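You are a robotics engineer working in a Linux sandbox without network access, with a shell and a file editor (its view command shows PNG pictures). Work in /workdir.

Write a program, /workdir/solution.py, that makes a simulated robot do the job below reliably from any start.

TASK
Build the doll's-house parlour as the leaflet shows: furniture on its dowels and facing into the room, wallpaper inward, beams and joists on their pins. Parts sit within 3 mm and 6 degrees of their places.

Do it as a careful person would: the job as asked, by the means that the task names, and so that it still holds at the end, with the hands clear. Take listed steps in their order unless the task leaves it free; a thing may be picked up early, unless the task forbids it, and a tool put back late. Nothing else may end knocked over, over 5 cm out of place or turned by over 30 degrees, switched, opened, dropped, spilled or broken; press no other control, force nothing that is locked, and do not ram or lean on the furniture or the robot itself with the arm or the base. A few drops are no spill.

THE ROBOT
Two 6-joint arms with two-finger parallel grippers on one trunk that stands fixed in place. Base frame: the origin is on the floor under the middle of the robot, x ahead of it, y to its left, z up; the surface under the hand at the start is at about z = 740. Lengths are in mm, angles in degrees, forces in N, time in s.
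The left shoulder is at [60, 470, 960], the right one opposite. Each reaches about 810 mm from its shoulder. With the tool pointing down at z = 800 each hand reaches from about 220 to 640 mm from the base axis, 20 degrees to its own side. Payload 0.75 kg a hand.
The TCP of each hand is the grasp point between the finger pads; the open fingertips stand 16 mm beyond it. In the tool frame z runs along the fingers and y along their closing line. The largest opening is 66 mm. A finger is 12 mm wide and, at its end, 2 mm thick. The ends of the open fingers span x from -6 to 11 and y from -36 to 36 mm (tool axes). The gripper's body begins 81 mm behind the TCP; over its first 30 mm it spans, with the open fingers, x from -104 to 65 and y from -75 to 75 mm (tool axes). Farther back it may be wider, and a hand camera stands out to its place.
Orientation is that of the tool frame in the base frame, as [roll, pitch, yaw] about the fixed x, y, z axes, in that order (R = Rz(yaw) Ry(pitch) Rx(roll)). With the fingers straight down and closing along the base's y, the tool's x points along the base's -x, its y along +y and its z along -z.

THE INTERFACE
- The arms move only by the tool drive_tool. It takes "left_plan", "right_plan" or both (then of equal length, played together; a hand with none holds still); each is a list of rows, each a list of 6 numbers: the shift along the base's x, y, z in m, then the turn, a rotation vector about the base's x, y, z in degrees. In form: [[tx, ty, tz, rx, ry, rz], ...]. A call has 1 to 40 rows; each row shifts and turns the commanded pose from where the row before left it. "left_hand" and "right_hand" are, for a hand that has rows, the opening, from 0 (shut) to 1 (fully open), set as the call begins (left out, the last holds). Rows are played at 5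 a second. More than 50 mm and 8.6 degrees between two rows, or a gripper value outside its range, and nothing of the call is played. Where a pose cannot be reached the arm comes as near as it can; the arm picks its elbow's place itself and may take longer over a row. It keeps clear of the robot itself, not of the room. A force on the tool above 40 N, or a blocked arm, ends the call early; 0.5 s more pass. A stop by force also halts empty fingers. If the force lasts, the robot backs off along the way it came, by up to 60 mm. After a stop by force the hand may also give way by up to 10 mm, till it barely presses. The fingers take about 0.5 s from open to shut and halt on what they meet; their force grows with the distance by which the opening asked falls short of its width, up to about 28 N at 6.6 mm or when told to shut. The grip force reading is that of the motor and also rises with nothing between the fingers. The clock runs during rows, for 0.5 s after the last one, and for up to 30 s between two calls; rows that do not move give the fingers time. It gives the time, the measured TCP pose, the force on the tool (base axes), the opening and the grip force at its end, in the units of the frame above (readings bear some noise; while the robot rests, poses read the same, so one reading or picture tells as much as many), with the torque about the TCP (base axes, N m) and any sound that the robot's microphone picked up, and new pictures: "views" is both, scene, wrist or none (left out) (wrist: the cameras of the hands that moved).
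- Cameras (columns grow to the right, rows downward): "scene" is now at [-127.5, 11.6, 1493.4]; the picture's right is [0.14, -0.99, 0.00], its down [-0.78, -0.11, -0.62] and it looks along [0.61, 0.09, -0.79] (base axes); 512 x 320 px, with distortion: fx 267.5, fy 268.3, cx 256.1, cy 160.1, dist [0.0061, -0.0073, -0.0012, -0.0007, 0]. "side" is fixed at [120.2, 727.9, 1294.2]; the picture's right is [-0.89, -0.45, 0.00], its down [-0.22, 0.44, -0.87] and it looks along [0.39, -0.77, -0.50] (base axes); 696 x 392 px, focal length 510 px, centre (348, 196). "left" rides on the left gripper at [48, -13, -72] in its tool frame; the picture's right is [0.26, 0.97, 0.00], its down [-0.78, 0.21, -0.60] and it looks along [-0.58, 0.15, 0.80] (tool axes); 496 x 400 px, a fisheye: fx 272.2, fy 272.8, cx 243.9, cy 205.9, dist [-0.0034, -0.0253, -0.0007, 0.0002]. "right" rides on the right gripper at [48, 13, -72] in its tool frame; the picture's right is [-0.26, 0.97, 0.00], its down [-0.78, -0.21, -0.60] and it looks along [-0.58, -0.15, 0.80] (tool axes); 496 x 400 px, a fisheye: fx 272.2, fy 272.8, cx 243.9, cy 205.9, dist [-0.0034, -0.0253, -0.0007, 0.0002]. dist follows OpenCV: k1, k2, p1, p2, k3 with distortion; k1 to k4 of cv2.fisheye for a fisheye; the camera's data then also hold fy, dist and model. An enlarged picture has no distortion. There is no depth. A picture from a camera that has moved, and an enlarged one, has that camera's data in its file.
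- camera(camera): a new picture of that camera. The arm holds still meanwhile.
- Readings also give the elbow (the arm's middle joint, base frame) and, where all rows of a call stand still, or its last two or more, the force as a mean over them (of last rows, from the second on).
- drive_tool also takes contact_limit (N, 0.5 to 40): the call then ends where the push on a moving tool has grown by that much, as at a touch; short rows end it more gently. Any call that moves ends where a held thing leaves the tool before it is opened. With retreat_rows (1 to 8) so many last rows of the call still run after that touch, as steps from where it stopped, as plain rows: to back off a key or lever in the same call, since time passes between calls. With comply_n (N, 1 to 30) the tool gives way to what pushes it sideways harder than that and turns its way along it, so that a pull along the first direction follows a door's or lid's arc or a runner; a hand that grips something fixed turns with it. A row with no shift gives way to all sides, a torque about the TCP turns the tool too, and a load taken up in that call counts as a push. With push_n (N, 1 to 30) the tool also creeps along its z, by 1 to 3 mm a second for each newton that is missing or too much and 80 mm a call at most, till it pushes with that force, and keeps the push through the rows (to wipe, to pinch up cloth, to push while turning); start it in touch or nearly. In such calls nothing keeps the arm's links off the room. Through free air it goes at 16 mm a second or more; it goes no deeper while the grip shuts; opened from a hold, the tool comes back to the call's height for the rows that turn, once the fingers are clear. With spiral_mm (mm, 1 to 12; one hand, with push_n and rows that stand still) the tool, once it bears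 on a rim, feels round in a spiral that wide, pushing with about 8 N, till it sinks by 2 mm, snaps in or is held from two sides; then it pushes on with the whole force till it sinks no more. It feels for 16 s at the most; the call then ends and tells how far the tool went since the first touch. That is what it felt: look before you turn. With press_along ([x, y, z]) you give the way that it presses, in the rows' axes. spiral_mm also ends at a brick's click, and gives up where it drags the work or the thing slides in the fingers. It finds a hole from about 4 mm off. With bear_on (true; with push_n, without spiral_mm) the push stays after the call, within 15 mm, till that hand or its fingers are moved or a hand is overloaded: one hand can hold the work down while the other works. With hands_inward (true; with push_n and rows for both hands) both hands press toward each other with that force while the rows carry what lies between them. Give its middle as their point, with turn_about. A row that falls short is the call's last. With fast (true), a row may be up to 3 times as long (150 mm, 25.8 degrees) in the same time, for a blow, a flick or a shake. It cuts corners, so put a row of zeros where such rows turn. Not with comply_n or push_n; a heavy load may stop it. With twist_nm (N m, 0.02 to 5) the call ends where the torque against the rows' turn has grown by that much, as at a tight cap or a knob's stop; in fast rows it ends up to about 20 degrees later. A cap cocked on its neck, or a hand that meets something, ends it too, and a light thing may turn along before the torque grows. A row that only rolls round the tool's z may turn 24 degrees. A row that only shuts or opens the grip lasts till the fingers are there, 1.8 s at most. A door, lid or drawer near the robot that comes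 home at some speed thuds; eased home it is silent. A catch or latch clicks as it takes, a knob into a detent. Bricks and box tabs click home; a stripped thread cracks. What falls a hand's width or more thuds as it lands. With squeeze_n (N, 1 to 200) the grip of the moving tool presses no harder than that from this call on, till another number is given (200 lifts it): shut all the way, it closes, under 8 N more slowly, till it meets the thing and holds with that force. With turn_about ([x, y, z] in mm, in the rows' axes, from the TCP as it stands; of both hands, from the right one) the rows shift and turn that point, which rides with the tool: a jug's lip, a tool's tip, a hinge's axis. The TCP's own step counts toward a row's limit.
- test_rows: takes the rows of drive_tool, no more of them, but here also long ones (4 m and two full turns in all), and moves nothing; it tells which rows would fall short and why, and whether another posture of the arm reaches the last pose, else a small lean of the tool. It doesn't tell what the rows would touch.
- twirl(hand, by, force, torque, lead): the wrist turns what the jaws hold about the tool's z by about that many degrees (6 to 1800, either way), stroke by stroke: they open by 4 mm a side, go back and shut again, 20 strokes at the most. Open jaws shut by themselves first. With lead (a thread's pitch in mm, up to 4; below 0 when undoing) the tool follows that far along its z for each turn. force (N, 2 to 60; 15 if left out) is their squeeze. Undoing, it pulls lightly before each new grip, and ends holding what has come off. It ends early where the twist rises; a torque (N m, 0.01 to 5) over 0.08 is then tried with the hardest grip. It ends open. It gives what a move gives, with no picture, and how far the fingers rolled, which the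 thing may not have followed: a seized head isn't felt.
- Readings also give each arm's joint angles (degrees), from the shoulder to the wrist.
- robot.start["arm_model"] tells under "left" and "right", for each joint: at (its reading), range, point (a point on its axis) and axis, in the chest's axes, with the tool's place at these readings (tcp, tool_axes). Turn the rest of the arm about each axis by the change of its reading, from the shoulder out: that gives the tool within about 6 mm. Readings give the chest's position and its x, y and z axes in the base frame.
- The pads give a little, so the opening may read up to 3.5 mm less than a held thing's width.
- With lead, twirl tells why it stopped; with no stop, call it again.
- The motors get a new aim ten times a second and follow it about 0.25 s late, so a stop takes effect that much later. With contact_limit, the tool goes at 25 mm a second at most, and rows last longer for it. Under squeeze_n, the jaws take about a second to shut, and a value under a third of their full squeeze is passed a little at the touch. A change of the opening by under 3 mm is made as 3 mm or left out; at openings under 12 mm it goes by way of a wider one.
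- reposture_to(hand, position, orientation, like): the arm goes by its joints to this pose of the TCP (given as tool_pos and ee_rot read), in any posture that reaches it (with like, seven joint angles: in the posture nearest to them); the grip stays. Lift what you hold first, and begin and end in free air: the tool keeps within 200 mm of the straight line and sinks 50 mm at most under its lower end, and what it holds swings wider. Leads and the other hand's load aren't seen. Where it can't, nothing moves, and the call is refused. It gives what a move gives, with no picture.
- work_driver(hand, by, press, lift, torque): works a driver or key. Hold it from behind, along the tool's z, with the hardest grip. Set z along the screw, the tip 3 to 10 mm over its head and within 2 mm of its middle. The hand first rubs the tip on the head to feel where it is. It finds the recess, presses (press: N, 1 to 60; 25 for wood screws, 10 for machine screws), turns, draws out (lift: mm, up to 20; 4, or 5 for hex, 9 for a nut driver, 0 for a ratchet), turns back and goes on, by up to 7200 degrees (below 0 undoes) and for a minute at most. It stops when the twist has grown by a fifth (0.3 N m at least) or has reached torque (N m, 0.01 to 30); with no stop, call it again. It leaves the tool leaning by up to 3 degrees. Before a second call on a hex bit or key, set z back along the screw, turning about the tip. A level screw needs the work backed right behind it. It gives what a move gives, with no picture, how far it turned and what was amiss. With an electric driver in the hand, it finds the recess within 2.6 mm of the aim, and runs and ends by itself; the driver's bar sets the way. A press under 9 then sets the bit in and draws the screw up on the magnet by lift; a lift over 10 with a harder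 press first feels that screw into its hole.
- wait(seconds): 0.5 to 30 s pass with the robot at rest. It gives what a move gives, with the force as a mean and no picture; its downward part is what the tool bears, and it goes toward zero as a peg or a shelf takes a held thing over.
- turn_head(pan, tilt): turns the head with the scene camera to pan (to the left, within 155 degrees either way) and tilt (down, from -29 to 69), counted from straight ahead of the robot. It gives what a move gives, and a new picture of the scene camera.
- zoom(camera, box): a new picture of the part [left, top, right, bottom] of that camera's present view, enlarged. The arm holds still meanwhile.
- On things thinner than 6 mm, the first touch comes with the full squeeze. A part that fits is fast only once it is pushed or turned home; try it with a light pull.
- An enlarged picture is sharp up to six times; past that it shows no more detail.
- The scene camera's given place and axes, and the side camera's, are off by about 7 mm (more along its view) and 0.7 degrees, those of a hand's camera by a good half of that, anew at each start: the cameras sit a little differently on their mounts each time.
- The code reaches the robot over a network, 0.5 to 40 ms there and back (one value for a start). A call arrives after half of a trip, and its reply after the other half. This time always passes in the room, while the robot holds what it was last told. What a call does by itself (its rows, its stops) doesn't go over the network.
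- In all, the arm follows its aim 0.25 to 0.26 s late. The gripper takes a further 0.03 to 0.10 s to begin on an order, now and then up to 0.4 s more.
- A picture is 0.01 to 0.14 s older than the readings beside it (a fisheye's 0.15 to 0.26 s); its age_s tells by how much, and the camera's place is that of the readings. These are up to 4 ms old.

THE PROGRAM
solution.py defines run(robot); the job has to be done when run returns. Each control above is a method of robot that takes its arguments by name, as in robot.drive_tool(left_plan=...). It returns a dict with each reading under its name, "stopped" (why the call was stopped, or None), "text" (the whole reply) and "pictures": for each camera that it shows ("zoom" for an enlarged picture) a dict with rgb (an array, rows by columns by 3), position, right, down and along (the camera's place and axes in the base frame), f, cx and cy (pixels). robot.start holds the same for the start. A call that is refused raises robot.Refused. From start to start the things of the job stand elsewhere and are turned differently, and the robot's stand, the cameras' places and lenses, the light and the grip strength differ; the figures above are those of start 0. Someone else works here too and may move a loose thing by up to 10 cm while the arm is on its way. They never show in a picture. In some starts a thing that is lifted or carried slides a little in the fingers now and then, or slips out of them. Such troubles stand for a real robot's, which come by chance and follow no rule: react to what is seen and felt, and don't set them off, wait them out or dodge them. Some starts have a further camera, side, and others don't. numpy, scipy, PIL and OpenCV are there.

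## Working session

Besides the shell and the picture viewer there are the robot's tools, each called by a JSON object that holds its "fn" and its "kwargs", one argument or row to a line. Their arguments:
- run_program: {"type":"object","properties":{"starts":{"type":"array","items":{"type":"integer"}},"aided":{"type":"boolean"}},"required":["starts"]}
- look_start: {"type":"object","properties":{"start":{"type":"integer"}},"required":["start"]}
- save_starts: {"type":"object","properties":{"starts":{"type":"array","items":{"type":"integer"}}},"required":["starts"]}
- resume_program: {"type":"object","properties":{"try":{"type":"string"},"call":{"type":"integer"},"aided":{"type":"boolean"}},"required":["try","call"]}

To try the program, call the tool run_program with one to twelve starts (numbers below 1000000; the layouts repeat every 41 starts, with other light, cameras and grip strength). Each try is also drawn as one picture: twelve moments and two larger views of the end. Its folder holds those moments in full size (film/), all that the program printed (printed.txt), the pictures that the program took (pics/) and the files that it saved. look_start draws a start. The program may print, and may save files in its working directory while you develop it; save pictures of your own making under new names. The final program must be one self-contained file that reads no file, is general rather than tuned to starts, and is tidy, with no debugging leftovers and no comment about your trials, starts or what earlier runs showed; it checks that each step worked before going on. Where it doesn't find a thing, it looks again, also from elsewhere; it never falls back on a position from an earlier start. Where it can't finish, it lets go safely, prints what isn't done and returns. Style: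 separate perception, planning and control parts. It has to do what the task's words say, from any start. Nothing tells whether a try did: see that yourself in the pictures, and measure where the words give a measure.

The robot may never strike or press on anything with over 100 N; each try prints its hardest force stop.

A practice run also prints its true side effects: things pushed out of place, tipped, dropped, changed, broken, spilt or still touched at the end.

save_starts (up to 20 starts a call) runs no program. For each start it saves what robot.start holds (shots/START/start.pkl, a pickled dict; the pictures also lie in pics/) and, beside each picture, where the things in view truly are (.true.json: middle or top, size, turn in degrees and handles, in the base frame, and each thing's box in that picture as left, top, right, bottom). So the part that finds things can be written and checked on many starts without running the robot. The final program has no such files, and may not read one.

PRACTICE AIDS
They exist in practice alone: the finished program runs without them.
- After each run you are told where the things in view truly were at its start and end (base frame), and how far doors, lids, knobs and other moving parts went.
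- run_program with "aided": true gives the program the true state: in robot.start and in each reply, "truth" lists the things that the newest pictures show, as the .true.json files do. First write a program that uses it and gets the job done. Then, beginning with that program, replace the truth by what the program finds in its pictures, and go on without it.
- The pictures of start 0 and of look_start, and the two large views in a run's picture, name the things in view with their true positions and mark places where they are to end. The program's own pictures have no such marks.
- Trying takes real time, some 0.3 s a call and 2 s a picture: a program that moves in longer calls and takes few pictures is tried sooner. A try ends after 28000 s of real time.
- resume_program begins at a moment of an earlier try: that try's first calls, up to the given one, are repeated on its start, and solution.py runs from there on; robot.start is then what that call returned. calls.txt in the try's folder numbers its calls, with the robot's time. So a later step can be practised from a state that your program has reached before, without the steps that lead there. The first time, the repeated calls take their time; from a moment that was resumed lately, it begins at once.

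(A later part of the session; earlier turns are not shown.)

```bash
cd /workdir; cat src/22_reckon.py src/23_world.py src/26_eyes.py src/27_finder.py
```

```text
class Reckoning:
    """Where the kit and the hands truly are, given what the motors read.

    A Kalman filter learns the kit's place and each arm's errors (of its joints' zeros, gears
    and sag, and of its links) from what the hand cameras see. It also follows a remainder that
    holds only near the present posture.
    """

    ARM = np.r_[[1.6] * 6, [0.5] * 12, [0.3] * 6, [0.06] * 3, [0.12] * 3, [1.0] * 8, [0.5] * 3]
    FLEETING = np.r_[24:30, 38:41]

    def __init__(self, kit):
        self.first_kit, self.last = kit, {}
        self.covariance = np.diag(np.r_[12, 12, 12, 0.8, self.ARM, self.ARM] ** 2)
        self.state = np.zeros(len(self.covariance))

    @property
    def kit(self):
        return pose(self.first_kit[:3, 3] + self.state[:3], turn(self.state[3] * Z) @ self.first_kit[:3, :3])

    def shift_kit(self, M):
        self.first_kit = pose(self.first_kit[:3, 3] + self.kit[:3, :3] @ M[:3, 3], self.first_kit[:3, :3] @ M[:3, :3])

    def _slots(self, side):
        return 4 + np.arange(len(self.ARM)) + (side < 0) * len(self.ARM)

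    @staticmethod
    def _features(side, q):
        links, angle = link_poses(side, q), np.radians(q - (30, 35, 75, 0, 60, 0))
        sag = gravity_levers(side, q) @ (1.0, 0.55, 0.4)
        bend = np.hstack([np.diag(f) for f in (np.ones(6), np.sin(angle), np.cos(angle) - 1, sag, np.ones(6))])
        return bend, np.c_[np.eye(3), links[1, :3, 2], links[2, :3, 2], links[5, :3, :3], np.eye(3)]

    def errors(self, side, q):
        """What has to be added to the joint angles, and then to the tool's position."""
        bend, shift = self._features(side, q)
        state = self.state[self._slots(side)]
        return bend @ state[:30], shift @ state[30:]

    def tool(self, side, q):
        """The tool's pose in the kit frame at these readings."""
        bend, shift = self.errors(side, q)
        return inverse(self.kit) @ shifted(forward(side, q + bend), shift)

    def readings(self, side, tool):
        """The readings at which the tool has this pose in the kit frame."""
        goal = self.kit @ tool
        q = backward(side, goal)
        for _ in range(3):
            bend, shift = self.errors(side, q)
            q = backward(side, shifted(goal, -shift)) - bend
        return q

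    def arrive(self, side, q):
        kept = np.exp(-np.linalg.norm(q - self.last.get(side, q)) / 40)
        self.last[side], slots = q, self._slots(side)[self.FLEETING]
        self.state[slots] *= kept
        self.covariance[slots] *= kept
        self.covariance[:, slots] *= kept
        self.covariance[slots, slots] += (1 - kept ** 2) * self.ARM[self.FLEETING] ** 2

    def _sensitivity(self, side, q, pivot):
        bend, shift = self._features(side, q)
        kit, H = self.kit, np.zeros((6, len(self.state)))
        H[:3, :3], H[:, 3] = -np.eye(3), -np.r_[np.radians(np.cross(Z, apply(kit, pivot) - kit[:3, 3])), Z]
        H[:, self._slots(side)] = np.c_[joint_motions(side, q + self.errors(side, q)[0], apply(kit, pivot)) @ bend,
                                        np.vstack([shift, 0 * shift])]
        return np.kron(np.eye(2), kit[:3, :3].T) @ H

    def doubt(self, side, q, pivot):
        """Covariance of the hand's pose, as a motion about pivot."""
        H = self._sensitivity(side, q, pivot)
        return H @ self.covariance @ H.T + spread_of(0.25, 0.07)

    def learn(self, side, q, pivot, twist, information):
        """Take in that the hand was seen to lie off by twist."""
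        prior = self.doubt(side, q, pivot)
        gain = self.covariance @ self._sensitivity(side, q, pivot).T @ np.linalg.inv(prior)
        self.state += gain @ twist
        self.covariance -= gain @ (prior - np.linalg.inv(np.linalg.inv(prior) + information)) @ gain.T


class Hold:
    """A hand's grasp on a part, as the tool's pose in the part's frame."""

    def __init__(self, hand, grasp, width, weakness):
        self.hand, self.grasp, self.width, self.weakness = hand, grasp, width, weakness

    @property
    def opening(self):
        return min(self.width + PLAY, FULL_OPENING)

    @property
    def gripping(self):
        return self.hand.opening > 0.8


class Part(Body):
    """A loose part: where it is, how it is held, and which place it fills."""

    def __init__(self, kind, at):
        super().__init__(kind, SHAPES[kind], at)
        self.hold, self.place = None, None
        self.feet = np.array([(x, 0, self.shape.low[2]) for x in (self.shape.low[0], self.shape.high[0])])

    @property
    def holder(self):
        return self.hold and self.hold.hand

    @property
    def corners(self):
        return apply(self.pose, self.shape.points)

    @property
    def on_bench(self):
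        return self.corners[:, 2].min() < BENCH_TOP / 2


class World:
    """What is known of the bench and the arms, in the kit frame. The mat can slide, so the bench has a pose too."""

    def __init__(self, kit, hands):
        self.reckoning, self.hands, self.parts = Reckoning(kit), hands, []
        self.bench = Body("bench", BENCH_SHAPE)
        self.fixtures = FIXTURES + [self.bench]

    def shift_kit(self, M):
        """Take in that the mat has slid by a motion, with all that is on it."""
        self.reckoning.shift_kit(M)
        for thing in [self.bench] + [part for part in self.parts if part.on_bench]:
            thing.pose = inverse(M) @ thing.pose
        self.refresh()

    def tool(self, hand):
        return self.reckoning.tool(hand.side, hand.q)

    def links(self, hand):
        bend, shift = self.reckoning.errors(hand.side, hand.q)
        return inverse(self.reckoning.kit) @ pose(shift) @ link_poses(hand.side, hand.q + bend)

    def other(self, hand):
        return next(h for h in self.hands if h is not hand)

    def load(self, hand):
        return next((part for part in self.parts if part.holder is hand), None)

    def held(self):
        return [part for part in self.parts if part.hold]

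    def loose(self):
        return [part for part in self.parts if not part.hold and not part.place]

    def besides(self, *things):
        """The fixtures and the parts, but for some."""
        return [thing for thing in self.fixtures + self.parts if thing not in things]

    def vacant(self, slot):
        return all(np.linalg.norm(gap(slot, part.pose)[:3] * (1, 0.4, 1)) > 15 for part in self.parts)

    def unseat(self, part):
        if part.place:
            part.place.part, part.place = None, None

    def forget(self, part):
        self.unseat(part)
        self.parts.remove(part)

    def refresh(self, _reply=None):
        for hand in self.hands:
            self.reckoning.arrive(hand.side, hand.q)
        for part in self.held():
            part.pose = self.tool(part.holder) @ inverse(part.hold.grasp)

    def put(self, part, at):
        """Give a part a new pose. If it is held, it rides with the hand from there on."""
        part.pose = at
        if part.hold:
            part.hold.grasp = inverse(at) @ self.tool(part.holder)

    def finger_masks(self, hand, tool=None):
        tool = self.tool(hand) if tool is None else tool
        return [Body("finger", FINGER_MASKS[s], tool @ pose((0, s * hand.opening / 2, 0))) for s in (-1, 1)]

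    def arm_masks(self, hand):
        links = self.links(hand)
        return (self.finger_masks(hand) + [Body("palm", PALM_MASKS[hand.side], links[5])]
                + [Body("link", shape, links[k]) for k, shape in LINK_MASKS.items()])


class Eyes:
    """Takes pictures, and corrects the world by them."""

    def __init__(self, link, world, head_view):
        self.link, self.world, self.head_view = link, world, head_view
        self.head_view.doubt = repivot(spread_of((1, 1, 2), 0.15), np.zeros(3), head_view.pose[:3, 3])
        self.mounts, self.lenses = {}, {}

    def calibrate(self, hand, replies):
        """Find how a hand's camera sits on it, from pictures of its fingers at several openings."""
        views = [View(reply["pictures"][hand.name]) for reply in replies]
        given = inverse(hand.read_tool) @ views[-1].read_pose
        fingers = [[Body("finger", FINGERS[s], pose((0, s * reply[hand.name + "_opening"] / 2, 0))) for s in (-1, 1)]
                   for reply in replies]
        for view, pair in zip(views, fingers):
            view.pose = given
            view.balance(pair)

        def move(M):
            for view in views:
                view.pose = inverse(M) @ view.pose

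        fit = align(lambda: [Outline(v, f, (), 3) for v, f in zip(views, fingers)], move, given[:3, 3], spread_of(4, 0.4), 6)
        good = fit is not None and fit.share > 0.4
        self.mounts[hand], self.lenses[hand] = views[0].pose if good else given, views[0]
        return good

    def _settle(self, view, doubt, others, carried=()):
        """Correct a view's pose by the fixtures in it. Returns the Fit, or None if they don't show."""
        before, view.doubt = view.pose, doubt
        view.balance([*FIXTURES, *others, *carried])
        fit = locate_camera(view, FIXTURES, others, doubt, carried)
        if fit is None or fit.count < 20 or fit.share < 0.3:
            view.pose = before
            return None
        view.doubt = np.linalg.inv(np.linalg.inv(doubt) + fit.information / 4)
        return fit

    def from_hand(self, hand, reply=None):
        """A view from a hand's camera; this also corrects the reckoning of that arm."""
        world = self.world
        view = View((reply or self.link.call("camera", camera=hand.name))["pictures"][hand.name])
        view.pose = before = world.tool(hand) @ self.mounts[hand]
        load, pivot = world.load(hand), before[:3, 3]
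        carried = world.finger_masks(hand) + ([Body(load.name, load.shape, load.pose)] if load else [])
        others = world.besides(load, *FIXTURES) + world.arm_masks(world.other(hand))
        fit = self._settle(view, world.reckoning.doubt(hand.side, hand.q, pivot), others, carried)
        if fit:
            world.reckoning.learn(hand.side, hand.q, pivot, gap(before, view.pose), fit.information / 8)
            world.refresh()
        view.masks = world.finger_masks(hand) + world.arm_masks(world.other(hand))
        return view

    def _zoom(self, points):
        head, world = self.head_view, self.world
        pixels = head.project(points)
        half = max((np.ptp(pixels, axis=0) / 2 + 12) / head.size).clip(0.5 / 5.5, 0.5) * head.size
        middle = np.clip((pixels.min(0) + pixels.max(0)) / 2, half, head.size - half)
        frame = np.rint(np.r_[middle - half, middle + half]).astype(int).tolist()
        view = View(self.link.call("zoom", camera="scene", box=frame)["pictures"]["zoom"])
        view.pose = head.pose @ inverse(head.read_pose) @ view.read_pose
        view.masks = [mask for hand in world.hands for mask in world.arm_masks(hand)]
        return view

    def from_head(self, points):
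        """An enlarged view from the head, of the region round some points."""
        view = self._zoom(points)
        self._settle(view, self.head_view.doubt, self.world.besides(*FIXTURES) + view.masks)
        return view

    def calibrate_head(self):
        view = self.from_head(MAT_CORNERS)
        self.head_view.pose = view.pose @ inverse(view.read_pose) @ self.head_view.read_pose

    def shift_kit(self, M):
        self.world.shift_kit(M)
        self.head_view.pose = inverse(M) @ self.head_view.pose

    def follow_kit(self):
        """Measure how far the mat has slid on the bench. Returns whether it was found."""
        view = self._zoom(MAT_CORNERS)
        before, others = view.pose, self.world.besides(*FIXTURES) + view.masks
        for spread in (2.5, 16):
            doubt = repivot(spread_of((spread, spread, 0.02), (0.005, 0.005, spread / 6)), np.zeros(3), before[:3, 3])
            view.pose = before
            fit = self._settle(view, doubt, others)
            if fit and fit.share > 0.6:
                self.shift_kit(upright(*(before @ inverse(view.pose))[:2, 3], 0, yaw_of(before @ inverse(view.pose))))
                return True
        return False

    def _outline(self, view, part):
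        return Outline(view, [part], self.world.besides(part) + view.masks, 3.0, 500, 0.04)

    def try_fit(self, part, views, doubt):
        """Fit a part to some views, without changing it. Returns the pose, and the Fit unless the part is hidden."""
        before, pivot = part.pose, part.middle

        def move(M):
            part.pose = M @ part.pose

        fit = align(lambda: [self._outline(view, part) for view in views], move, pivot, doubt,
                    slack_of=lambda view: view.slack(pivot))
        after, part.pose = part.pose, before
        return after, fit

    def _information(self, view, part):
        """What a view would tell of a part's pose, as an inverse covariance about its middle."""
        outline = self._outline(view, part)
        J = outline.jacobian(part.middle)
        gram = (J.T * outline.trust * np.clip(np.nan_to_num(np.abs(outline.step).max(1), nan=0.2) / 0.5, 0, 1) ** 2) @ J / 2
        return np.linalg.inv(np.eye(6) + gram @ view.slack(part.middle)) @ gram

    def best_vantage(self, hand, vantages, part, views):
        """Of some (cost, tool pose), the pose from which a hand's camera adds most to the views of a part's foot."""
        world, feet = self.world, apply(part.pose, part.feet)
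        known = np.linalg.inv(spread_of(2, 2)) + sum(self._information(view, part) for view in views)

        def blur(vantage):
            cost, tool = vantage
            view, fingers = copy.copy(self.lenses[hand]), world.finger_masks(hand, tool)
            view.pose, view.masks = tool @ self.mounts[hand], fingers + world.arm_masks(world.other(hand))
            J = Outline(view, FIXTURES, world.besides(*FIXTURES) + view.masks, 16, 150).jacobian(view.pose[:3, 3])
            view.doubt = np.linalg.inv(np.linalg.inv(spread_of(1, 0.25)) + J.T @ J / 3)
            doubt = np.linalg.inv(known + self._information(view, part))
            return sum(np.sqrt(np.diag(repivot(doubt, part.middle, foot))[:3] @ (1, 1, 0.4)) for foot in feet) + 0.03 * cost

        return min(vantages, key=blur)[1]


STANDING = spread_of((2.5, 2.5, 0.7), (1, 2, 4))
SEATED = spread_of((1, 1, 2), 1.5)
WALLS, TIMBERS = ("door wall", "window wall", "long wall"), ("beam", "joist")

# What each slot of the racks and rails may hold, in the order in which the head sees them.
SLOTS = ([[("post", upright(-145, y, 14, -90))] for y in (194, 246, 298, 350)]
         + [[(kind, upright(x, 272, 0, yaw)) for yaw in (-90, 90) for kind in WALLS] for x in (-45, 25, 95)]
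         + [[(kind, upright(x, -275, 7.8, -90))] for kind, x in (("joist", -37), ("joist", 6), ("beam", 54), ("beam", 102))])
RACK_DEPTHS = {"post": 11, **dict.fromkeys(WALLS, 17.3)}

# The parts of the kit, those first that are least easily taken for others.
INVENTORY = {"long wall": 1, "door wall": 1, "window wall": 1, "table": 1, "fireplace": 1, "beam": 2,
             "post": 4, "clock": 1, "armchair": 1, "joist": 2, "dresser": 1}


def flipped(shape, at):
    """The poses of a part turned over or about, in which it may look much the same."""
    return [at @ motion(np.r_[0, 0, 0, 180 * axis], shape.middle) for axis in (X, Y, Z)]


def rarity(at):
    """What speaks against a pose: parts mostly stand, sometimes lie, and seldom stand on their heads."""
    return 8 * (lean_of(at) > 25) + 30 * (lean_of(at) > 150)


class Sighting:
    """What a Fit says of a part: that it shows clearly, or is absent, or (hidden, or faint) neither."""

    def __init__(self, fit):
        self.clear = fit is not None and fit.backing > 4 and fit.share > 0.55
        self.absent = fit is not None and (fit.backing < -3 or fit.backing > 4 and fit.share < 0.4)


class Finder:
    """Finds the parts, and notices when one has gone from where it was."""

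    SURE, LIKELY = 1.1, 0.45

    def __init__(self, world, eyes):
        self.world, self.eyes = world, eyes

    def missing(self):
        return [kind for kind, count in INVENTORY.items()
                for _ in range(count - sum(part.name == kind for part in self.world.parts))]

    def overview(self):
        return [self.eyes.from_head(brick((-240, 150), ys, (0, 60))) for ys in ((-650, -100), (-270, 270), (100, 650))]

    def _fit_best(self, part, views, guesses):
        """Fit a part at some (bonus, pose, doubt), and leave it at the best if the views back that. Returns its Fit."""
        before, fitted = part.pose, []
        for bonus, part.pose, doubt in guesses:
            at, fit = self.eyes.try_fit(part, views, doubt)
            if fit:
                fitted.append((bonus + fit.worth, at, fit))
        _, at, fit = max(fitted, key=lambda entry: entry[0], default=(0, before, None))
        self.world.put(part, at if fit and fit.backing > 4 else before)
        return fit

    def locate(self, part, views, doubt, rivals=(), flips=False):
        """Measure a part. Returns a Sighting.

        Some rivals, as (pose, doubt), are tried too, and so is the part turned about or over,
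        if flips are asked for and one of them looks likelier.
        """
        guesses = [(12, part.pose, doubt)] + [(0, *rival) for rival in rivals]
        if flips:
            evidence, poses = [Evidence(view, self.world.besides(part)) for view in views], [part.pose] + flipped(part.shape, part.pose)
            scores = [sum(e.test(part.shape, at, 3, 1.4)[0] for e in evidence) for at in poses]
            guesses += [(0, at, STANDING) for score, at in zip(scores, poses) if score > scores[0] + 0.15]
        return Sighting(self._fit_best(part, views, guesses))

    def _adopt(self, evidence, kind, poses):
        """Take a part into the world at the best of some poses, if the picture backs it well enough."""
        part = Part(kind, poses[0])
        poses = poses + [twin for at in poses if lean_of(at) > 150 for twin in flipped(part.shape, at)[:2]]
        guesses = [(40 * evidence.test(part.shape, at, 2, 1)[0] - rarity(at), at, STANDING) for at in poses]
        fit = self._fit_best(part, [evidence.view], guesses)
        if not fit or fit.backing < 8 or evidence.test(part.shape, part.pose)[0] < self.LIKELY:
            return None
        self.world.parts.append(part)
        return part

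    def check_slots(self):
        racks, rails = (self.eyes.from_head(brick(*span)) for span in (((-165, 100), (175, 370), (0, 120)), ((-50, 120), (-390, -160), (0, 20))))
        for slot in SLOTS:
            tried = {kind: [] for kind, _ in slot if kind in self.missing()}
            if not tried or not self.world.vacant(slot[0][1]):
                continue
            evidence = Evidence(racks if slot[0][1][1, 3] > 0 else rails, self.world.besides())
            for kind, at in slot:
                ways = itertools.product(range(-96, 97, 12), (-8, -4, 0, 4, 8)) if kind in TIMBERS else [(0, 0)]
                if kind in tried:
                    tried[kind] += [evidence.test(SHAPES[kind], at @ upright(along, 0, 0, yaw), 8, 1.5) for along, yaw in ways]
            kind = max(tried, key=lambda k: max(score for score, _ in tried[k]))
            poses = [at for _, at in distinct(kind, tried[kind], 2)]
            if kind in TIMBERS:
                poses += [rest for at in poses for rest in settled(SHAPES[kind], at, self.world.fixtures, 12)]
            self._adopt(evidence, kind, poses)

    def search(self, kind, views):
        """Look for one part in some views, and take it into the world if it is found."""
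        shape, ground = SHAPES[kind], self.world.besides()
        spots = [(*spot, evidence) for evidence in (Evidence(view, ground) for view in views) for spot in evidence.spots(shape, 4)]
        tried, best = [], (0, None, None)
        for strength, spot, evidence in sorted(spots, key=lambda s: -s[0]):
            if len(tried) < 5 and best[0] < self.SURE and strength > 0.12 and all(np.linalg.norm(spot - s) > 0.45 * shape.radius for s in tried):
                tried.append(spot)
                guesses = evidence.guesses(kind, spot, ground)
                if guesses and guesses[0][0] > best[0]:
                    best = guesses[0][0], guesses, evidence
        score, guesses, evidence = best
        if score < 0.6 * self.LIKELY:
            return None
        middle = apply(guesses[0][1], shape.middle)
        if not evidence.view.fisheye:
            evidence = Evidence(self.eyes.from_head(middle + np.array(brick(*[both(shape.radius)] * 3))), ground)
        if score < self.SURE:
            guesses = distinct(kind, guesses + evidence.guesses(kind, middle, ground), 7)
        return self._adopt(evidence, kind, [at for _, at in guesses])

    def find_missing(self, views):
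        found = [self.search(kind, views) for kind in self.missing()]
        return [part for part in found if part]

    def gone(self, parts, views):
        """Those of some parts that the views show gone from where they were, or out of their places."""
        fits = [self.eyes.try_fit(part, views, SEATED if part.place else STANDING / 3) for part in parts]
        return [part for part, (at, fit) in zip(parts, fits)
                if fit and fit.size > 18 and (fit.backing < -3 or fit.backing > 4 and part.place and not part.place.suits(at, 1.5))]
```

```bash
cd /workdir; cat dev/lg.sh; cat dev/spy.py | head -150; ls runs/043_start146 | head; ls runs | tail -50
```

```text
#!/bin/sh
# lg.sh RUN START
cd /workdir; cat runs/$1_start$2/log.txt | cut -c1-190 | grep -v "^  File\|^    ~\|^    r=f" | sed 's/np.float64//g; s/  */ /g; s/\[ /[/g; s/ \]/]/g'

# ---------------- development aids ----------------
import sys,pickle,time,os,traceback
np.set_printoptions(precision=2,suppress=True,linewidth=190)
OVERLAYS=os.path.exists('/workdir/dev/overlays')
_log=open('log.txt','w');_S={'n':0,'t':0,'calls':0};os.makedirs('ov',exist_ok=True)
def log(*a): print(*a,file=_log,flush=True)
KINDS={'fireplace':'fireplace','dresser':'dresser','clock':'clock','armchair':'armchair','table':'table','post':'post','long wall':'long wall','door':'door wall','window':'window wall','beam':'beam','joist':'joist'}
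def _draw(view,outs):
    im=(255*(view.rgb[...,::-1].clip(0,255)/255)**.6).astype(np.uint8);im=cv2.resize(im,None,fx=1.5,fy=1.5,interpolation=cv2.INTER_CUBIC)
    for o in outs:
        if not len(o): continue
        o.search(4);pl,su=o.match(np.zeros(len(o)),0.8)
        for q,s in zip(o.pixels,su): cv2.circle(im,tuple(np.rint(((q+.5)*1.5-.5)*4).astype(int)),3,(0,255,0) if s>0.08 else (0,0,255),-1,cv2.LINE_AA,2)
    return im
def _safe(f,*a,**k):
    try: return f(*a,**k)
    except Exception: log('SPYERR',traceback.format_exc()[-300:])
def _wrap(cls,name,after=None,before=None):
    f=getattr(cls,name)
    def g(*a,**k):
        st=_safe(before,*a,**k) if before else None
        r=f(*a,**k)
        if after: _safe(after,r,st,*a,**k)
        return r
    setattr(cls,name,g)
def _call(r,st,s,control,**k):
    _S['t']=r.get('time',_S['t']);_S['calls']+=1;_S['last']=r
    x=[l for l in r['text'].split('\n') if not any(l.startswith(p) for p in('time','left_','right_','left joints','right joints','chest','head pan'))]
    if control=='drive_tool' and any('pic' not in l for l in x): log('   TEXT',[l for l in x if 'pic' not in l])
_wrap(Link,'call',_call)
def _fh(r,st,s,h,*a,**k):
    d=gap(st,s.world.tool(h));sd=np.sqrt(np.diag(r.doubt))
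    if np.abs(d[:3]).max()>1.2 or sd[:3].max()>.45: log('    look',h.name[0],d,'sd',sd)
_wrap(Eyes,'from_hand',_fh,lambda s,h,*a,**k:s.world.tool(h))
def _ms(f,st,s,part,views,guesses):
    _S['n']+=1;n=_S['n']
    log('   fit#%d'%n,part.name,'held' if part.holder else 'free','d',gap(st,part.pose).round(1),f and ('sh %.2f b%.0f'%(f.share,f.backing),np.round(f.counts).astype(int).tolist()),'at',part.pose[:3,3].round(1),'lean %.1f yaw %.1f'%(lean_of(part.pose),yaw_of(part.pose)),globals().get('tdesc',lambda p:'')(part))
    if not OVERLAYS: return
    ims=[_draw(v,[s.eyes._outline(v,part)]) for v in views];H=max(i.shape[0] for i in ims)
    cv2.imwrite('ov/%03d.jpg'%n,np.hstack([np.pad(i,((0,H-i.shape[0]),(0,0),(0,0))) for i in ims]),[1,88])
_wrap(Finder,'_fit_best',_ms,lambda s,part,*a,**k:part.pose)
_wrap(Mover,'travel',lambda r,st,s,h,T,*a,**k:log('  travel',h.name[0],'err',gap(T,s.world.tool(h)),'q',h.q.round(),'t %.0f c%d'%(_S['t'],_S['calls'])))
_wrap(Mover,'glide',lambda r,st,s,h,*T,**k:log('  glide',h.name[0],'by',gap(st,T[-1])[:3].round(1),'err',gap(T[-1],s.world.tool(h)).round(1),'F',_F(h),'op',h.opening),lambda s,h,*a,**k:s.world.tool(h))
_wrap(Eyes,'follow_kit',lambda r,st,s:log('  KIT',r,'moved',gap(st,inverse(s.world.bench.pose))[[0,1,5]],'at',twist_of(inverse(s.world.bench.pose),np.zeros(3))[[0,1,5]],'F',*map(_F,s.world.hands),'c%d'%_S['calls']),lambda s:inverse(s.world.bench.pose))
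_wrap(Slider,'slide',lambda r,st,s,d:log('SLID c%d'%_S['calls']),lambda s,d:(dump(),log('SLIDE MAT',d,'c%d'%_S['calls'])))
_wrap(Slider,'_take',lambda r,st,s,h:log(' took',gdesc(h),h.hand.opening,'c%d'%_S['calls']))
def _F(h): return np.round(_S['last'].get(h.name+'_contact_force',0))
_wrap(Handler,'_close_on',lambda r,st,s,p,h:log(' closed',h.hand.name,round(h.width,1),h.hand.opening,'c%d'%_S['calls']))
def gdesc(h,P=np.eye(4)):
    T=P@h.grasp;z=T[:3,2];return '%s w%.0f at%s tilt%.0f az%.0f'%(h.hand.name[0],h.width,apply(h.grasp,PAD).round().astype(int),np.degrees(np.arccos(-z[2])),np.degrees(np.arctan2(z[1],z[0])))
_wrap(Planner,'plan',lambda r,st,s,p,pl:log(' plan',p.name,r and '%.1f %s %s'%(r.cost,[gdesc(h,p.pose if k==0 else pl.pose) for k,h in enumerate(r.holds)],'' if r.place is pl else 'PARK %s'%r.place.pose[:3,3]),'%.1fs'%(time.time()-st)),lambda *a:time.time())
_wrap(Handler,'fit',lambda r,st,s,p,pl:log(' FITTED',p.name,(p.pose[:3,3]-pl.pose[:3,3]),'lean %.1f'%lean_of(p.pose),'t %.0f c%d'%(_S['t'],_S['calls'])),lambda s,p,pl:(dump(),log(' fit',p.name,pl.pose[:3,3],'c%d'%_S['calls'])))
_wrap(Handler,'_engage',lambda r,st,s,p,L:log(' ENGAGE',p.name,r,gap(L.seat,p.pose),'e%d'%L.early,'c%d'%_S['calls']))
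_wrap(Handler,'_lower',lambda r,st,s,p,L:log(' LOWER',p.name,r,gap(L.seat,p.pose),'c%d'%_S['calls']))
_wrap(Mover,'circle',lambda r,st,s,p,at,rad:log('  CIRCLE',rad,'from',st,'to',gap(at,p.pose)[:3]),lambda s,p,at,rad:gap(at,p.pose)[:3])
_wrap(Finder,'gone',lambda r,st,s,ps,v:r and log('  GONE',[(p.name,p.middle.round()) for p in r]))
_wrap(Finder,'search',lambda r,st,s,k,v:log(' SEARCH',k,r and (r.middle.round(1),'lean %.0f yaw %.0f'%(lean_of(r.pose),yaw_of(r.pose))),'c%d'%_S['calls']))
_wrap(Builder,'_fill',None,lambda s,pl,step,afresh:(dump(),log('PART',pl.kind,'c%d'%_S['calls'],'cpu %.0f wall %.0f'%(time.process_time(),time.time()-_T0))))
_wrap(Handler,'inspect',lambda r,st,s,p:log(' INSPECT',p.name,r.__dict__,p.pose[:3,3],'c%d'%_S['calls']))
_wrap(Builder,'_review',None,lambda s:(dump(),log('REVIEW','c%d'%_S['calls'])))
def _rt(r,st,s,h,T,*a):
    if r is None: log('  NO ROUTE',h.name)
    else: log('  route',h.name[0],len(r[1]),'rows clear',r[1][::max(len(r[1])//12,1)].round().astype(int),'%.1fs'%(time.time()-st))
_wrap(Mover,'_route',_rt,lambda *a:time.time())
_T0=time.time();_print=print
def print(*a,**k):
    _print(*a,**k)
    if 'file' not in k: _print('PRINT',*a,file=_log,flush=True)
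    if 'file' not in k and sys.exc_info()[0] not in (None,Trouble): log(traceback.format_exc())
def truth_parts(truth):
    w=min((t for t in truth if 'post' in t['name']),key=lambda t:t['centre'][1]);O=np.array([w['centre'][0]+145,w['centre'][1]-194,750.]);out=[]
    for t in truth:
        k=next(v for n,v in KINDS.items() if n in t['name']);R=turn(t['yaw']*Z)
        out.append(Part(k,pose(np.array(t['centre'])-O-R@SHAPES[k].middle,R)))
    return out

def dump():
    os.makedirs('st',exist_ok=True);pickle.dump(pack(_S['B'],_S['steps']),open('st/%d.pkl'%_S['calls'],'wb'))
def resumed(link,steps):
    if 'arm_model' in link.robot.start and link.robot.start.get('time',1)==0: return None
    run_,call=open('/workdir/dev/resume.txt').read().split();_S['calls']=int(call)
    return unpack(pickle.load(open('/workdir/runs/%s/st/%s.pkl'%(run_,call),'rb')),link,steps)
_ot=Mover.open_to
def _ot2(hand,opening,*a,**k):
    r=_ot(hand,opening,*a,**k);log('  open',hand.name[0],round(opening,1),'->',hand.opening,'grip',r[hand.name+'_gripper_force'],'F',_F(hand));return r
Mover.open_to=staticmethod(_ot2)
def _w(r,st,s,p,*a,**k):
    g=inverse(p.hold.grasp);d=gap(pose(apply(st,apply(inverse(st),PAD)),st[:3,:3]),pose(apply(g,apply(inverse(st),PAD)),g[:3,:3]))
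    if np.linalg.norm(d[:3])>2.5 or np.linalg.norm(d[3:])>4: log('  SLIDE',p.name,'tool axes',d,'down',s.world.tool(p.holder)[2,:3]*-1,'c%d'%_S['calls'])
_wrap(Handler,'watch',_w,lambda s,p,*a,**k:inverse(p.hold.grasp))
_wrap(Handler,'lay_aside',None,lambda s,p:(dump(),log(' LAY ASIDE',p.name,'c%d'%_S['calls'])))
calls.txt
drives.pkl
film
film.png
log.txt
ov
pics
printed.txt
rec
solution.py
036_start49
037_start42
037_start45
037_start47
037_start48
037_start50
037_start54
037_start55
037_start60
037_start66
037_start68
038_start43
038_start44
038_start49
038_start51
038_start52
038_start53
038_start56
038_start57
038_start58
038_start61
038_start64
038_start69
039_start56
040_start56
041_start100
041_start101
041_start103
041_start82
041_start83
041_start85
041_start86
041_start88
041_start89
041_start91
041_start95
041_start96
042_start95
043_start125
043_start130
043_start131
043_start132
043_start136
043_start138
043_start143
043_start145
043_start146
043_start147
043_start150
043_start151
```

```bash
cd /workdir; cat dev/state.py dev/x6.py dev/x7.py dev/lib.py dev/t4.py; cat dev/rec.py dev/dq.py
```

```text
# ---------------- dump and restore of the program's state ----------------
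def pack(B,steps):
    w=B.world;places=[p for s in steps for p in s];vd=lambda v:{k:x for k,x in v.__dict__.items() if k not in('masks',)}
    return dict(reck=w.reckoning.__dict__,hands=[{k:x for k,x in h.__dict__.items() if k!='link'} for h in w.hands],
      parts=[dict(name=p.name,pose=p.pose,holds=[{**h.__dict__,'hand':h.hand.name} for h in [p.hold] if h],place=places.index(p.place) if p.place else None) for p in w.parts],
      bench=w.bench.pose,failures=[B.planner.failures[h] for h in w.hands],
      head=vd(B.eyes.head_view),mounts=[B.eyes.mounts.get(h) for h in w.hands],lenses=[vd(B.eyes.lenses[h]) if h in B.eyes.lenses else None for h in w.hands])
def unpack(d,link,steps):
    def mk(cls,x): o=cls.__new__(cls);o.__dict__.update(x);return o
    hands=[mk(Hand,{**h,'link':link}) for h in d['hands']];w=World(d['reck']['first_kit'],hands);w.reckoning.__dict__.update(d['reck'])
    places=[p for s in steps for p in s];w.bench.pose=d.get('bench',np.eye(4))
    for x in d['parts']:
        p=Part(x['name'],x['pose']);byname={h.name:h for h in hands}
        if 'holds' in x: p.hold=next((mk(Hold,{**h,'hand':byname[h['hand']]}) for h in x['holds']),None)
        elif x['holder']: p.hold=Hold(byname[x['holder']],inverse(x['grip']),x['hold']['width'],x['hold']['weakness'])
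        p.place=None if x['place'] is None else places[x['place']]
        if p.place: p.place.part=p
        w.parts.append(p)
    e=Eyes(link,w,mk(View,{**d['head'],'masks':[]}))
    for h,m,l in zip(hands,d['mounts'],d['lenses']):
        if l: e.mounts[h],e.lenses[h]=m,mk(View,{**l,'masks':[]})
    if link: link.listeners+=[h.read for h in hands]+[w.refresh]
    B=Builder(w,e);B.planner.failures=dict(zip(hands,d.get('failures',[[],[]])))
    return B

def run(robot):
    steps=_S['steps']=leaflet_steps();B=None
    try:
        B=_S['B']=resumed(Link(robot),steps)
        if B is None: B=_S['B']=set_up(robot);B.prepare()
        elif not B.world.bench.pose[:3,3].any(): B.eyes.calibrate_head()
        B.build(steps)
    except Trouble as t: print('Stopped:',t)
    except Exception: log(traceback.format_exc());print('CRASH',traceback.format_exc()[-150:])
    if B: dump();B.withdraw()
    print([p.kind for s in steps for p in s if not p.part],'c%d cpu %.0f wall %.0f'%(_S['calls'],time.process_time(),time.time()-_T0))

def run(robot):
    steps=_S['steps']=leaflet_steps()
    B=_S['B']=resumed(Link(robot),steps)
    place=next(p for s in steps for p in s if not p.part)
    try: B._fill(place,next(s for s in steps if place in s),False)
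    except Trouble as t: print('Stopped:',t)
import sys,glob,pickle,time,os,json
sys.path.insert(0,'/workdir/dev')
for _f in sorted(glob.glob('/workdir/src/*.py')): exec(compile(open(_f).read(),_f,'exec'))
exec(os.environ.get('SET',''))
from mont import mont
from truth import things
np.set_printoptions(precision=2,suppress=True,linewidth=170)
def origin(s):
    w=[t for t in things(s) if 'post' in t['name']]
    return pose((w[0]['centre'][0]+145,w[0]['centre'][1]-194,750))
def start(s): return pickle.load(open(f'/workdir/shots/{s}/start.pkl','rb'))
def draw(view,outs,scale=2):
    im=cv2.resize(view.rgb[...,::-1].clip(0,255).astype(np.uint8),None,fx=scale,fy=scale,interpolation=cv2.INTER_CUBIC)
    for o in outs:
        if not len(o): continue
        o.search(4);pl,su=o.match(np.zeros(len(o)),0.8)
        for q,s in zip(o.pixels,su):
            cv2.circle(im,tuple(np.rint(((q+.5)*scale-.5)*4).astype(int)),3,(0,255,0) if s>0.08 else (0,0,255),-1,cv2.LINE_AA,2)
    return im
gam=lambda im:(255*(im/255.)**0.6).astype(np.uint8)
KINDS={'fireplace':'fireplace','dresser':'dresser','clock':'clock','armchair':'armchair','table':'table','post':'post','long wall':'long wall','door':'door wall','window':'window wall','beam':'beam','joist':'joist'}
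def pointing(az,tilt,roll=0): return turn(az*Z)@turn(-tilt*Y)@np.diag([-1.,1,-1])@turn(roll*Z)
class FakeHand:
    def __init__(s,n):
        s.name,s.side,s.opening=n,SIDES[n],66;s.q=backward(s.side,pose((330,480*s.side,1040),pointing(0,0)))
def fake_world(s):
    K=origin(s);w=World(K,[FakeHand(n) for n in SIDES])
    for t in things(s):
        k=next(v for n,v in KINDS.items() if n in t['name']);R=turn(t['yaw']*Z)
        w.parts.append(Part(k,pose(np.array(t['centre'])-K[:3,3]-R@SHAPES[k].middle,R)))
    return w
def gdesc(h,P=np.eye(4)):
    T=P@h.grasp;z=T[:3,2];return '%s w%.0f at%s tilt%.0f az%.0f'%(h.hand.name[0],h.width,apply(h.grasp,PAD).round().astype(int),np.degrees(np.arccos(-z[2])),np.degrees(np.arctan2(z[1],z[0])))
exec(open('/workdir/dev/state.py').read())
def load(run,call=None):
    run=glob.glob('/workdir/runs/%03d_*'%run)[0];call=call or max(int(f[:-4]) for f in os.listdir(run+'/st'));steps=leaflet_steps()
    return unpack(pickle.load(open('%s/st/%d.pkl'%(run,call),'rb')),None,steps),steps
from lib import *
import pickle,re,sys,time
np.set_printoptions(precision=1,suppress=True,linewidth=200)
def gdesc(h,P=np.eye(4)):
    T=P@h.grasp;z=T[:3,2];return '%s w%.0f at%s tilt%.0f az%.0f'%(h.hand.name[0],h.width,apply(h.grasp,PAD).round().astype(int),np.degrees(np.arccos(-z[2])),np.degrees(np.arctan2(z[1],z[0])))
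for run in sys.argv[2:]:
    for l in open('/workdir/runs/%s/log.txt'%run):
        m=re.match(r'PART (.*) c(\d+)',l)
        if not m or not re.search(sys.argv[1],m[1]): continue
        steps=leaflet_steps();B=unpack(pickle.load(open('/workdir/runs/%s/st/%s.pkl'%(run,m[2]),'rb')),None,steps)
        if B.world.held(): continue
        place,step=next((p,s) for s in steps for p in s if not p.part)
        if steps.index(step)>1:
            d=B.planner.handy_draw()+0; cur=-B.world.bench.pose[0,3]*-1
            B.world.shift_kit(pose(-(d-abs(cur))*X))
        try: part,plan=B._choose(place,step)
        except Trouble as t: print(run,m[1],t);continue
        h=plan.holds[-1];sp=B.planner.space(h.hand)
        el=min(sp.joints(pose((place.entry+11)*Z)@place.pose@s@h.grasp)[2] for s in SYMMETRIES[part.name][:1])
        print(run,'x%.0f'%B.world.reckoning.kit[0,3],m[1],place.pose[:2,3],'%.1f'%plan.cost,[gdesc(h,part.pose if k==0 else place.pose) for k,h in enumerate(plan.holds)],'' if plan.place is place else 'PARK','elbow %.0f'%el,flush=True)

# ---------------- records for offline tuning (with the truth, when aided) ----------------
os.makedirs('rec',exist_ok=True);_S['truth']={};_S['rec']=0;_S['learn']=[]
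def _kind(t): return next((v for n,v in KINDS.items() if n in t['name']),None)
def _tr(r,st,s,control,**k):
    for t in r.get('truth') or []:
        if 'O' not in _S: break
        _S['truth'].setdefault(_S['calls'],[]).append(t)
    if 'O' not in _S and r.get('truth'):
        if os.path.exists('/workdir/dev/origin.txt') and _S['calls']>12: _S['O']=np.loadtxt('/workdir/dev/origin.txt')
        c=[t for t in r['truth'] if 'clock' in t['name']]
        if c and _S['calls']<12: _S['O']=np.array([round((c[0]['centre'][0]+92)/10)*10,round((c[0]['centre'][1]+352)/10)*10,750.]);log('ORIGIN',_S['O'])
_wrap(Link,'call',_tr)
def true_of(part):
    bp=_S['B'].world.bench.pose;cen=lambda t:apply(bp,t['centre']-_S['O'])
    for c in range(_S['calls'],_S['calls']-3,-1):
        ts=[t for t in _S['truth'].get(c,[]) if _kind(t)==part.name]
        if ts:
            t=min(ts,key=lambda t:np.linalg.norm(cen(t)-part.middle))
            if np.linalg.norm(cen(t)-part.middle)<45 or c==_S['calls']-2: return dict(centre=cen(t),yaw=t['yaw'],tilt=t['tilt'],age=_S['calls']-c)
def tdesc(part):
    t=true_of(part)
    return '' if t is None else 'ERR %s tilt %.0f/%d yaw %.0f/%d'%((part.middle-t['centre']).round(1),lean_of(part.pose),t['tilt'],yaw_of(part.pose),t['yaw'])
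_MASKS={id(s):('f',k) for k,s in FINGER_MASKS.items()}|{id(s):('p',k) for k,s in PALM_MASKS.items()}|{id(s):('l',k) for k,s in LINK_MASKS.items()}
def _vd(v): return {**v.__dict__,'rgb':v.rgb.astype(np.uint8),'masks':[(_MASKS[id(m.shape)],m.pose) for m in v.masks]}
def _snap(part,views):
    d=pack(_S['B'],_S['steps']);d['head']={**d['head'],'rgb':None};d['lenses']=[l and {**l,'rgb':None} for l in d['lenses']]
    return pickle.dumps(dict(state=d,index=_S['B'].world.parts.index(part),views=[_vd(v) for v in views],call=_S['calls']))
def _save(st,part,**k):
    _S['rec']+=1;d=pickle.loads(st);d.update(k,after=part.pose,truth=true_of(part));pickle.dump(d,open('rec/%03d.pkl'%_S['rec'],'wb'));return _S['rec']
def _loc(r,st,s,p,views,doubt,rivals=(),flips=False):
    t=true_of(p);bad=t is not None and t['age']<2 and (np.linalg.norm(p.middle-t['centre'])>2.5 or abs(lean_of(p.pose)-t['tilt'])>3.5)
    if bad or not r.clear: log('   rec%d'%_save(st,p,what='locate',doubt=doubt,rivals=rivals,flips=flips),p.name,'BAD'*int(bad),'' if r.clear else 'ABSENT' if r.absent else 'faint')
_wrap(Finder,'locate',_loc,lambda s,p,views,*a,**k:_snap(p,views))
def _gn(r,st,s,ps,views):
    for p in r: log('   rec%d'%_save(_snap(p,views),p,what='gone'),p.name,'GONE',tdesc(p))
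_wrap(Finder,'gone',_gn)

def _dq(r,st,s,postures,press,settle):
    if len(postures): log('      rows',s.name[0],'q',s.q,'dq',postures[-1]-s.q,'head',s.heading.astype(int),'lead0',s._lead(s.q,0),'fr',s._lead(s.q,1)-s._lead(s.q,0),'press',np.max(press),'sum',np.sum(r,0)*[1000,1000,1000,1,1,1])
_wrap(Hand,'rows_along',_dq)
_wrap(Hand,'learn',lambda r,st,s,a,g:log('      learn miss',g-s.q,'cmd shift',backward(s.side,s.command)-st,'slack',s.slack[:,1]),lambda s,a,g:backward(s.side,s.command))
_wrap(Mover,'release',lambda r,st,s,*h:log('  RELEASE moved',[gap(t,x.hand.read_tool) for t,x in zip(st,h)],[x.hand.q for x in h]),lambda s,*h:[x.hand.read_tool for x in h])
```

```bash
cd /workdir; dev/lg.sh 043 146 | awk '/SLIDE MAT/{p=1} p{print} /SLID c/{p=0}' | grep "KIT\|SLID\|PRINT\|took" | cut -c1-150 | head -90
```

```text
SLIDE MAT 35.81805707173294 c226
 took l w32 at[-145 179 15] tilt40 az90 32.0 c231
 took r w8 at[-14 -330 12] tilt0 az0 7.9 c238
 KIT True moved [0.47 -0.05 -0.02] at [-9.07 -0.24 -0.41] F 0 0 c240
 KIT True moved [-0.07 0.23 -0.01] at [-22.98 0.04 -0.26] F 0 0 c242
 KIT True moved [0.1 -0.09 0.01] at [-31.96 0.22 -0.18] F 0 0 c244
 KIT True moved [0.05 -0.09 -0.01] at [-33.83 0.21 -0.02] F 0 0 c246
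 KIT True moved [0.01 0.18 -0.05] at [-38.08 -0.43 0.3] F 0 0 c248
 KIT True moved [0.05 -0.06 0.01] at [-38.01 -0.39 0.3] F 0 0 c250
 KIT True moved [-0.14 -0.09 0.01] at [-38.11 -0.43 0.31] F 0 0 c252
 KIT True moved [-0.05 0.03 -0.] at [-38.07 -0.38 0.3] F 0 0 c254
 KIT True moved [-0.17 -0.14 -0.02] at [-38.15 -0.42 0.3] F 0 0 c256
 KIT True moved [-0.01 0.09 0.01] at [-38.11 -0.37 0.3] F 0 0 c258
 KIT True moved [0.01 -0.06 -0.] at [-38.1 -0.43 0.3] F 0 0 c260
 KIT True moved [-0.05 0.04 -0.] at [-37.97 -0.34 0.28] F 0 0 c262
 KIT True moved [-0.01 -0.03 0.03] at [-37.38 -0.24 0.22] F 0 0 c264
 KIT True moved [-0.05 -0.02 0.01] at [-32.76 0.57 -0.44] F 0 0 c266
 KIT True moved [0.12 0.09 -0.01] at [-32.75 0.68 -0.45] F 0 0 c268
 KIT True moved [0.06 -0.05 -0.] at [-32.78 0.58 -0.45] F 0 0 c270
 KIT True moved [0.17 0.19 -0.] at [-32.72 0.7 -0.45] F 0 0 c272
 KIT True moved [0.03 -0.14 -0.01] at [-33.19 0.67 -0.46] F 0 0 c274
 KIT True moved [-0.03 0.12 0.01] at [-34.95 0.31 -0.21] F 0 0 c276
 KIT True moved [-0.05 0.08 0.] at [-35.31 0.26 -0.2] F 0 0 c278
 KIT True moved [-0.23 0. 0.01] at [-37.07 -0.23 0.1] F 0 0 c280
 KIT True moved [-0.1 -0.06 -0.01] at [-37.13 -0.24 0.09] F 0 0 c282
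 KIT True moved [0. 0.02 0.01] at [-37.12 -0.26 0.1] F 0 0 c284
 KIT True moved [-0.03 0.01 0.01] at [-37.09 -0.2 0.1] F 0 0 c286
PRINT While sliding the mat: the mat does not come to its place
 KIT True moved [0. -0.09 -0.] at [-37.09 -0.29 0.09] F 0 0 c290
SLIDE MAT 35.81805707173294 c295
SLID c295
SLIDE MAT 0 c785
 took l w32 at[-145 192 15] tilt0 az-90 31.7 c790
 took r w8 at[-36 -330 12] tilt0 az0 7.9 c796
 KIT True moved [-0.57 -0.13 -0.04] at [-31.18 -0.13 0.4] F 0 0 c798
 KIT True moved [0.07 -0.3 -0.02] at [-18.24 0.2 0.5] F 0 0 c800
 KIT True moved [0.3 0.06 -0.02] at [-3.66 0.1 -0.05] F 0 0 c802
 KIT True moved [-0.17 0.04 -0.01] at [-1.43 0.17 -0.01] F 0 0 c804
 KIT True moved [-0.17 -0.14 -0.02] at [-0.9 0.17 0.] F 0 0 c806
SLID c813
SLIDE MAT 0 c815
SLID c815
```

```bash
cd /workdir; ls runs/043_start146; cat runs/043_start146/printed.txt | head -20; for s in 125 130 132 136 138 143 145 146 147 150 151; do echo $s $(dev/lg.sh 043 $s | grep "KIT" | tail -1 | cut -c1-80); dev/lg.sh 043 $s | awk '/SLIDE MAT 0 /{p=1} p{print} /SLID c/{p=0}' | grep "KIT" | sed 's/.*at //; s/ F.*//' | tail -5 | tr '\n' ' '; echo; done
```

```text
calls.txt
drives.pkl
film
film.png
log.txt
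ov
pics
printed.txt
rec
solution.py
st
While sliding the mat: the mat does not come to its place
[] c815 cpu 238 wall 2278
125 KIT True moved [-0.02 0.03 -0.] at [-0.04 0.1 -0.01] F 0 0 c841

130 KIT True moved [-0.01 0.07 0.] at [-0.7 -0. 0.04] F 0 0 c760
[-34.42 -1.43 -0.13] [-20.18 -1.2 0.13] [-5.16 -0.64 -0.09] [-1.61 -0.15 0.02] [-0.7 -0.08 0.04] 
132 KIT True moved [0.1 0.05 0.] at [0.2 -0.14 -0.02] F 0 0 c921
[-21.28 -0.2 0.43] [-7.48 -0.45 -0.11] [-1.87 -0.26 0.07] [-1.57 -0.15 0.07] [0.09 -0.19 -0.02] 
136 KIT True moved [-0.01 -0.07 0.] at [-0.28 0.09 -0.12] F 0 0 c774
[-29.16 -0.37 0.41] [-16.44 -0.17 0.6] [-3.52 -0.04 -0.35] [-0.27 0.15 -0.12] 
138 KIT True moved [0. 0.1 0.] at [-0.43 -0.18 0.25] F 0 0 c840
[-1.02 -0.17 0.16] [-0.63 -0.24 0.22] [-0.59 -0.23 0.23] [-0.42 -0.32 0.25] [-0.43 -0.29 0.25] 
143 KIT True moved [0.05 0.08 0.01] at [-0.42 -0.33 0.1] F 0 0 c808
[-29.41 0.16 0.24] [-12.91 -0.76 0.09] [-5.28 -0.72 0.18] [-0.47 -0.41 0.09] 
145 KIT True moved [0.02 0.05 -0.] at [0.18 -0.72 0.3] F 0 0 c794
[-0.37 -0.76 0.23] [0.21 -0.87 0.29] [0.15 -0.82 0.3] [0.16 -0.83 0.3] [0.16 -0.77 0.31] 
146 KIT True moved [0.03 0.02 0.] at [-0.88 0.19 0.] F 0 0 c814
[-31.18 -0.13 0.4] [-18.24 0.2 0.5] [-3.66 0.1 -0.05] [-1.43 0.17 -0.01] [-0.9 0.17 0.] 
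147 KIT True moved [0.05 0.01 -0.01] at [-1.02 -0.75 -0.] F 0 0 c903
[-29.79 0.27 0.52] [-15.54 -0.71 0.09] [-5.82 -1.18 0.34] [-1.07 -0.75 0.] 
150 KIT True moved [0.02 0.05 0.] at [-0.19 0.57 -0.05] F 0 0 c853
[-32.64 0.01 0.41] [-18.93 0.59 0.35] [-5.29 0.51 0.27] [-1.5 0.63 -0.09] [-0.21 0.53 -0.06] 
151 KIT True moved [-0.09 -0.06 0.01] at [0.13 -0.55 -0.03] F 0 0 c755
[-38.74 -1.07 0.27] [-24.99 -2.02 0.41] [-7.49 -2.14 -0.12] [-4.64 -1.39 0.05] [0.22 -0.49 -0.04] 
```

```bash
cd /workdir; for r in "043 131" "043 150" "041 82"; do echo == $r; dev/lg.sh $r | grep "clock" | grep -v "plan" | tail -7 | cut -c1-200; done
```

```text
== 043 131
 fit#49 clock held d [-0.4 -0.2 -0.1 -0.1 0.3 -0.4] ('sh 0.78 b256', [41, 47, 51]) at [53.5 -61.9 38.6] lean 0.1 yaw -90.2 ERR [0.4 -0.7 -1.] tilt 0/0 yaw -90/-90
 fit#50 clock held d [-0.4 -0.4 -0.5 -0.2 0.1 0.1] ('sh 0.74 b222', [41, 46, 48]) at [52.7 -62.3 28.6] lean 0.1 yaw -89.8 ERR [0.5 0.1 -1.] tilt 0/0 yaw -90/-89
 ENGAGE clock True [-0.81 -0.97 0.3 -0.17 0.24 -0.17] e0 c150
 fit#51 clock held d [0.1 0.2 0.2 0.2 0.1 0.2] ('sh 0.76 b246', [39, 48, 47]) at [53. -62.6 18.6] lean 0.3 yaw -89.4 ERR [0.9 -0.5 -0.9] tilt 0/0 yaw -89/-89
 LOWER clock True [0.05 0.43 0.62 0.3 -0.01 0.63] c154
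 fit#52 clock free d [0.1 0.2 -0.6 -0.1 0. -1.3] ('sh 0.78 b457', [57, 84, 75]) at [53.1 -62.8 17.4] lean 0.1 yaw -91.3 ERR [0. -0.4 -0.2] tilt 0/0 yaw -91/-91
 FITTED clock [0.12 0.17 -0.63] lean 0.1 t 285 c158
== 043 150
 fit#52 clock held d [-0. -0.2 -0.2 -0. -0. 0.2] ('sh 0.74 b348', [74, 35, 77]) at [55. -66.6 39.2] lean 0.3 yaw -90.8 ERR [-0.1 -0.7 -0.4] tilt 0/0 yaw -91/-89
 fit#53 clock held d [-0.1 0. -0. 0. 0. -0.1] ('sh 0.73 b314', [77, 31, 74]) at [53.2 -63.4 29.9] lean 0.3 yaw -90.3 ERR [0.4 -0.3 -0.6] tilt 0/0 yaw -90/-88
 ENGAGE clock True [0.78 -0.25 3.19 -0.08 -0.04 0.12] e0 c145
 fit#54 clock held d [-0.2 0. -0. -0.2 0.2 0.6] ('sh 0.73 b327', [81, 39, 74]) at [53. -62.6 17.7] lean 0.1 yaw -89.4 ERR [-0.1 -0.5 0.2] tilt 0/0 yaw -89/-88
 LOWER clock True [-0.02 0.37 -0.29 -0.02 -0.09 0.57] c149
 fit#55 clock free d [-0.3 0.4 -0.4 0.1 0.1 1.1] ('sh 0.82 b551', [81, 100, 63]) at [52.7 -62.6 17.6] lean 0.1 yaw -88.9 ERR [-0.2 -0.4 0.] tilt 0/0 yaw -89/-88
 FITTED clock [-0.29 0.44 -0.41] lean 0.1 t 277 c153
== 041 82
 ENGAGE clock False [-1.36 -0.39 3.29 -0.02 0.21 0.12] e0 c158
 fit#55 clock held d [0.2 0.2 0.3 0.4 -0.7 -0.1] ('sh 0.80 b345', [104, 7, 38]) at [54.2 -61.6 28.2] lean 0.5 yaw -89.9 ERR [0.8 0.3 -0.3] tilt 1/1 yaw -90/-90
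 ENGAGE clock True [-0.85 -0.32 2.47 -0.18 0.26 0.2] e0 c165
 fit#56 clock held d [-0.1 -0. 0.2 0.1 -0.1 0.2] ('sh 0.79 b306', [104, 34]) at [53. -62.9 17.9] lean 0.3 yaw -89.9 ERR [1.1 0.2 -0.6] tilt 0/0 yaw -90/-90
 LOWER clock True [-0.04 0.1 -0.09 0.04 0.25 0.15] c169
 fit#57 clock free d [-0.6 -0.4 -0.3 0. 0.3 2.3] ('sh 0.82 b439', [111, 59]) at [52.4 -63.4 17.7] lean 0.3 yaw -87.7 ERR [0.6 -0.4 0.2] tilt 0/0 yaw -88/-87
 FITTED clock [-0.58 -0.43 -0.28] lean 0.3 t 338 c173
```

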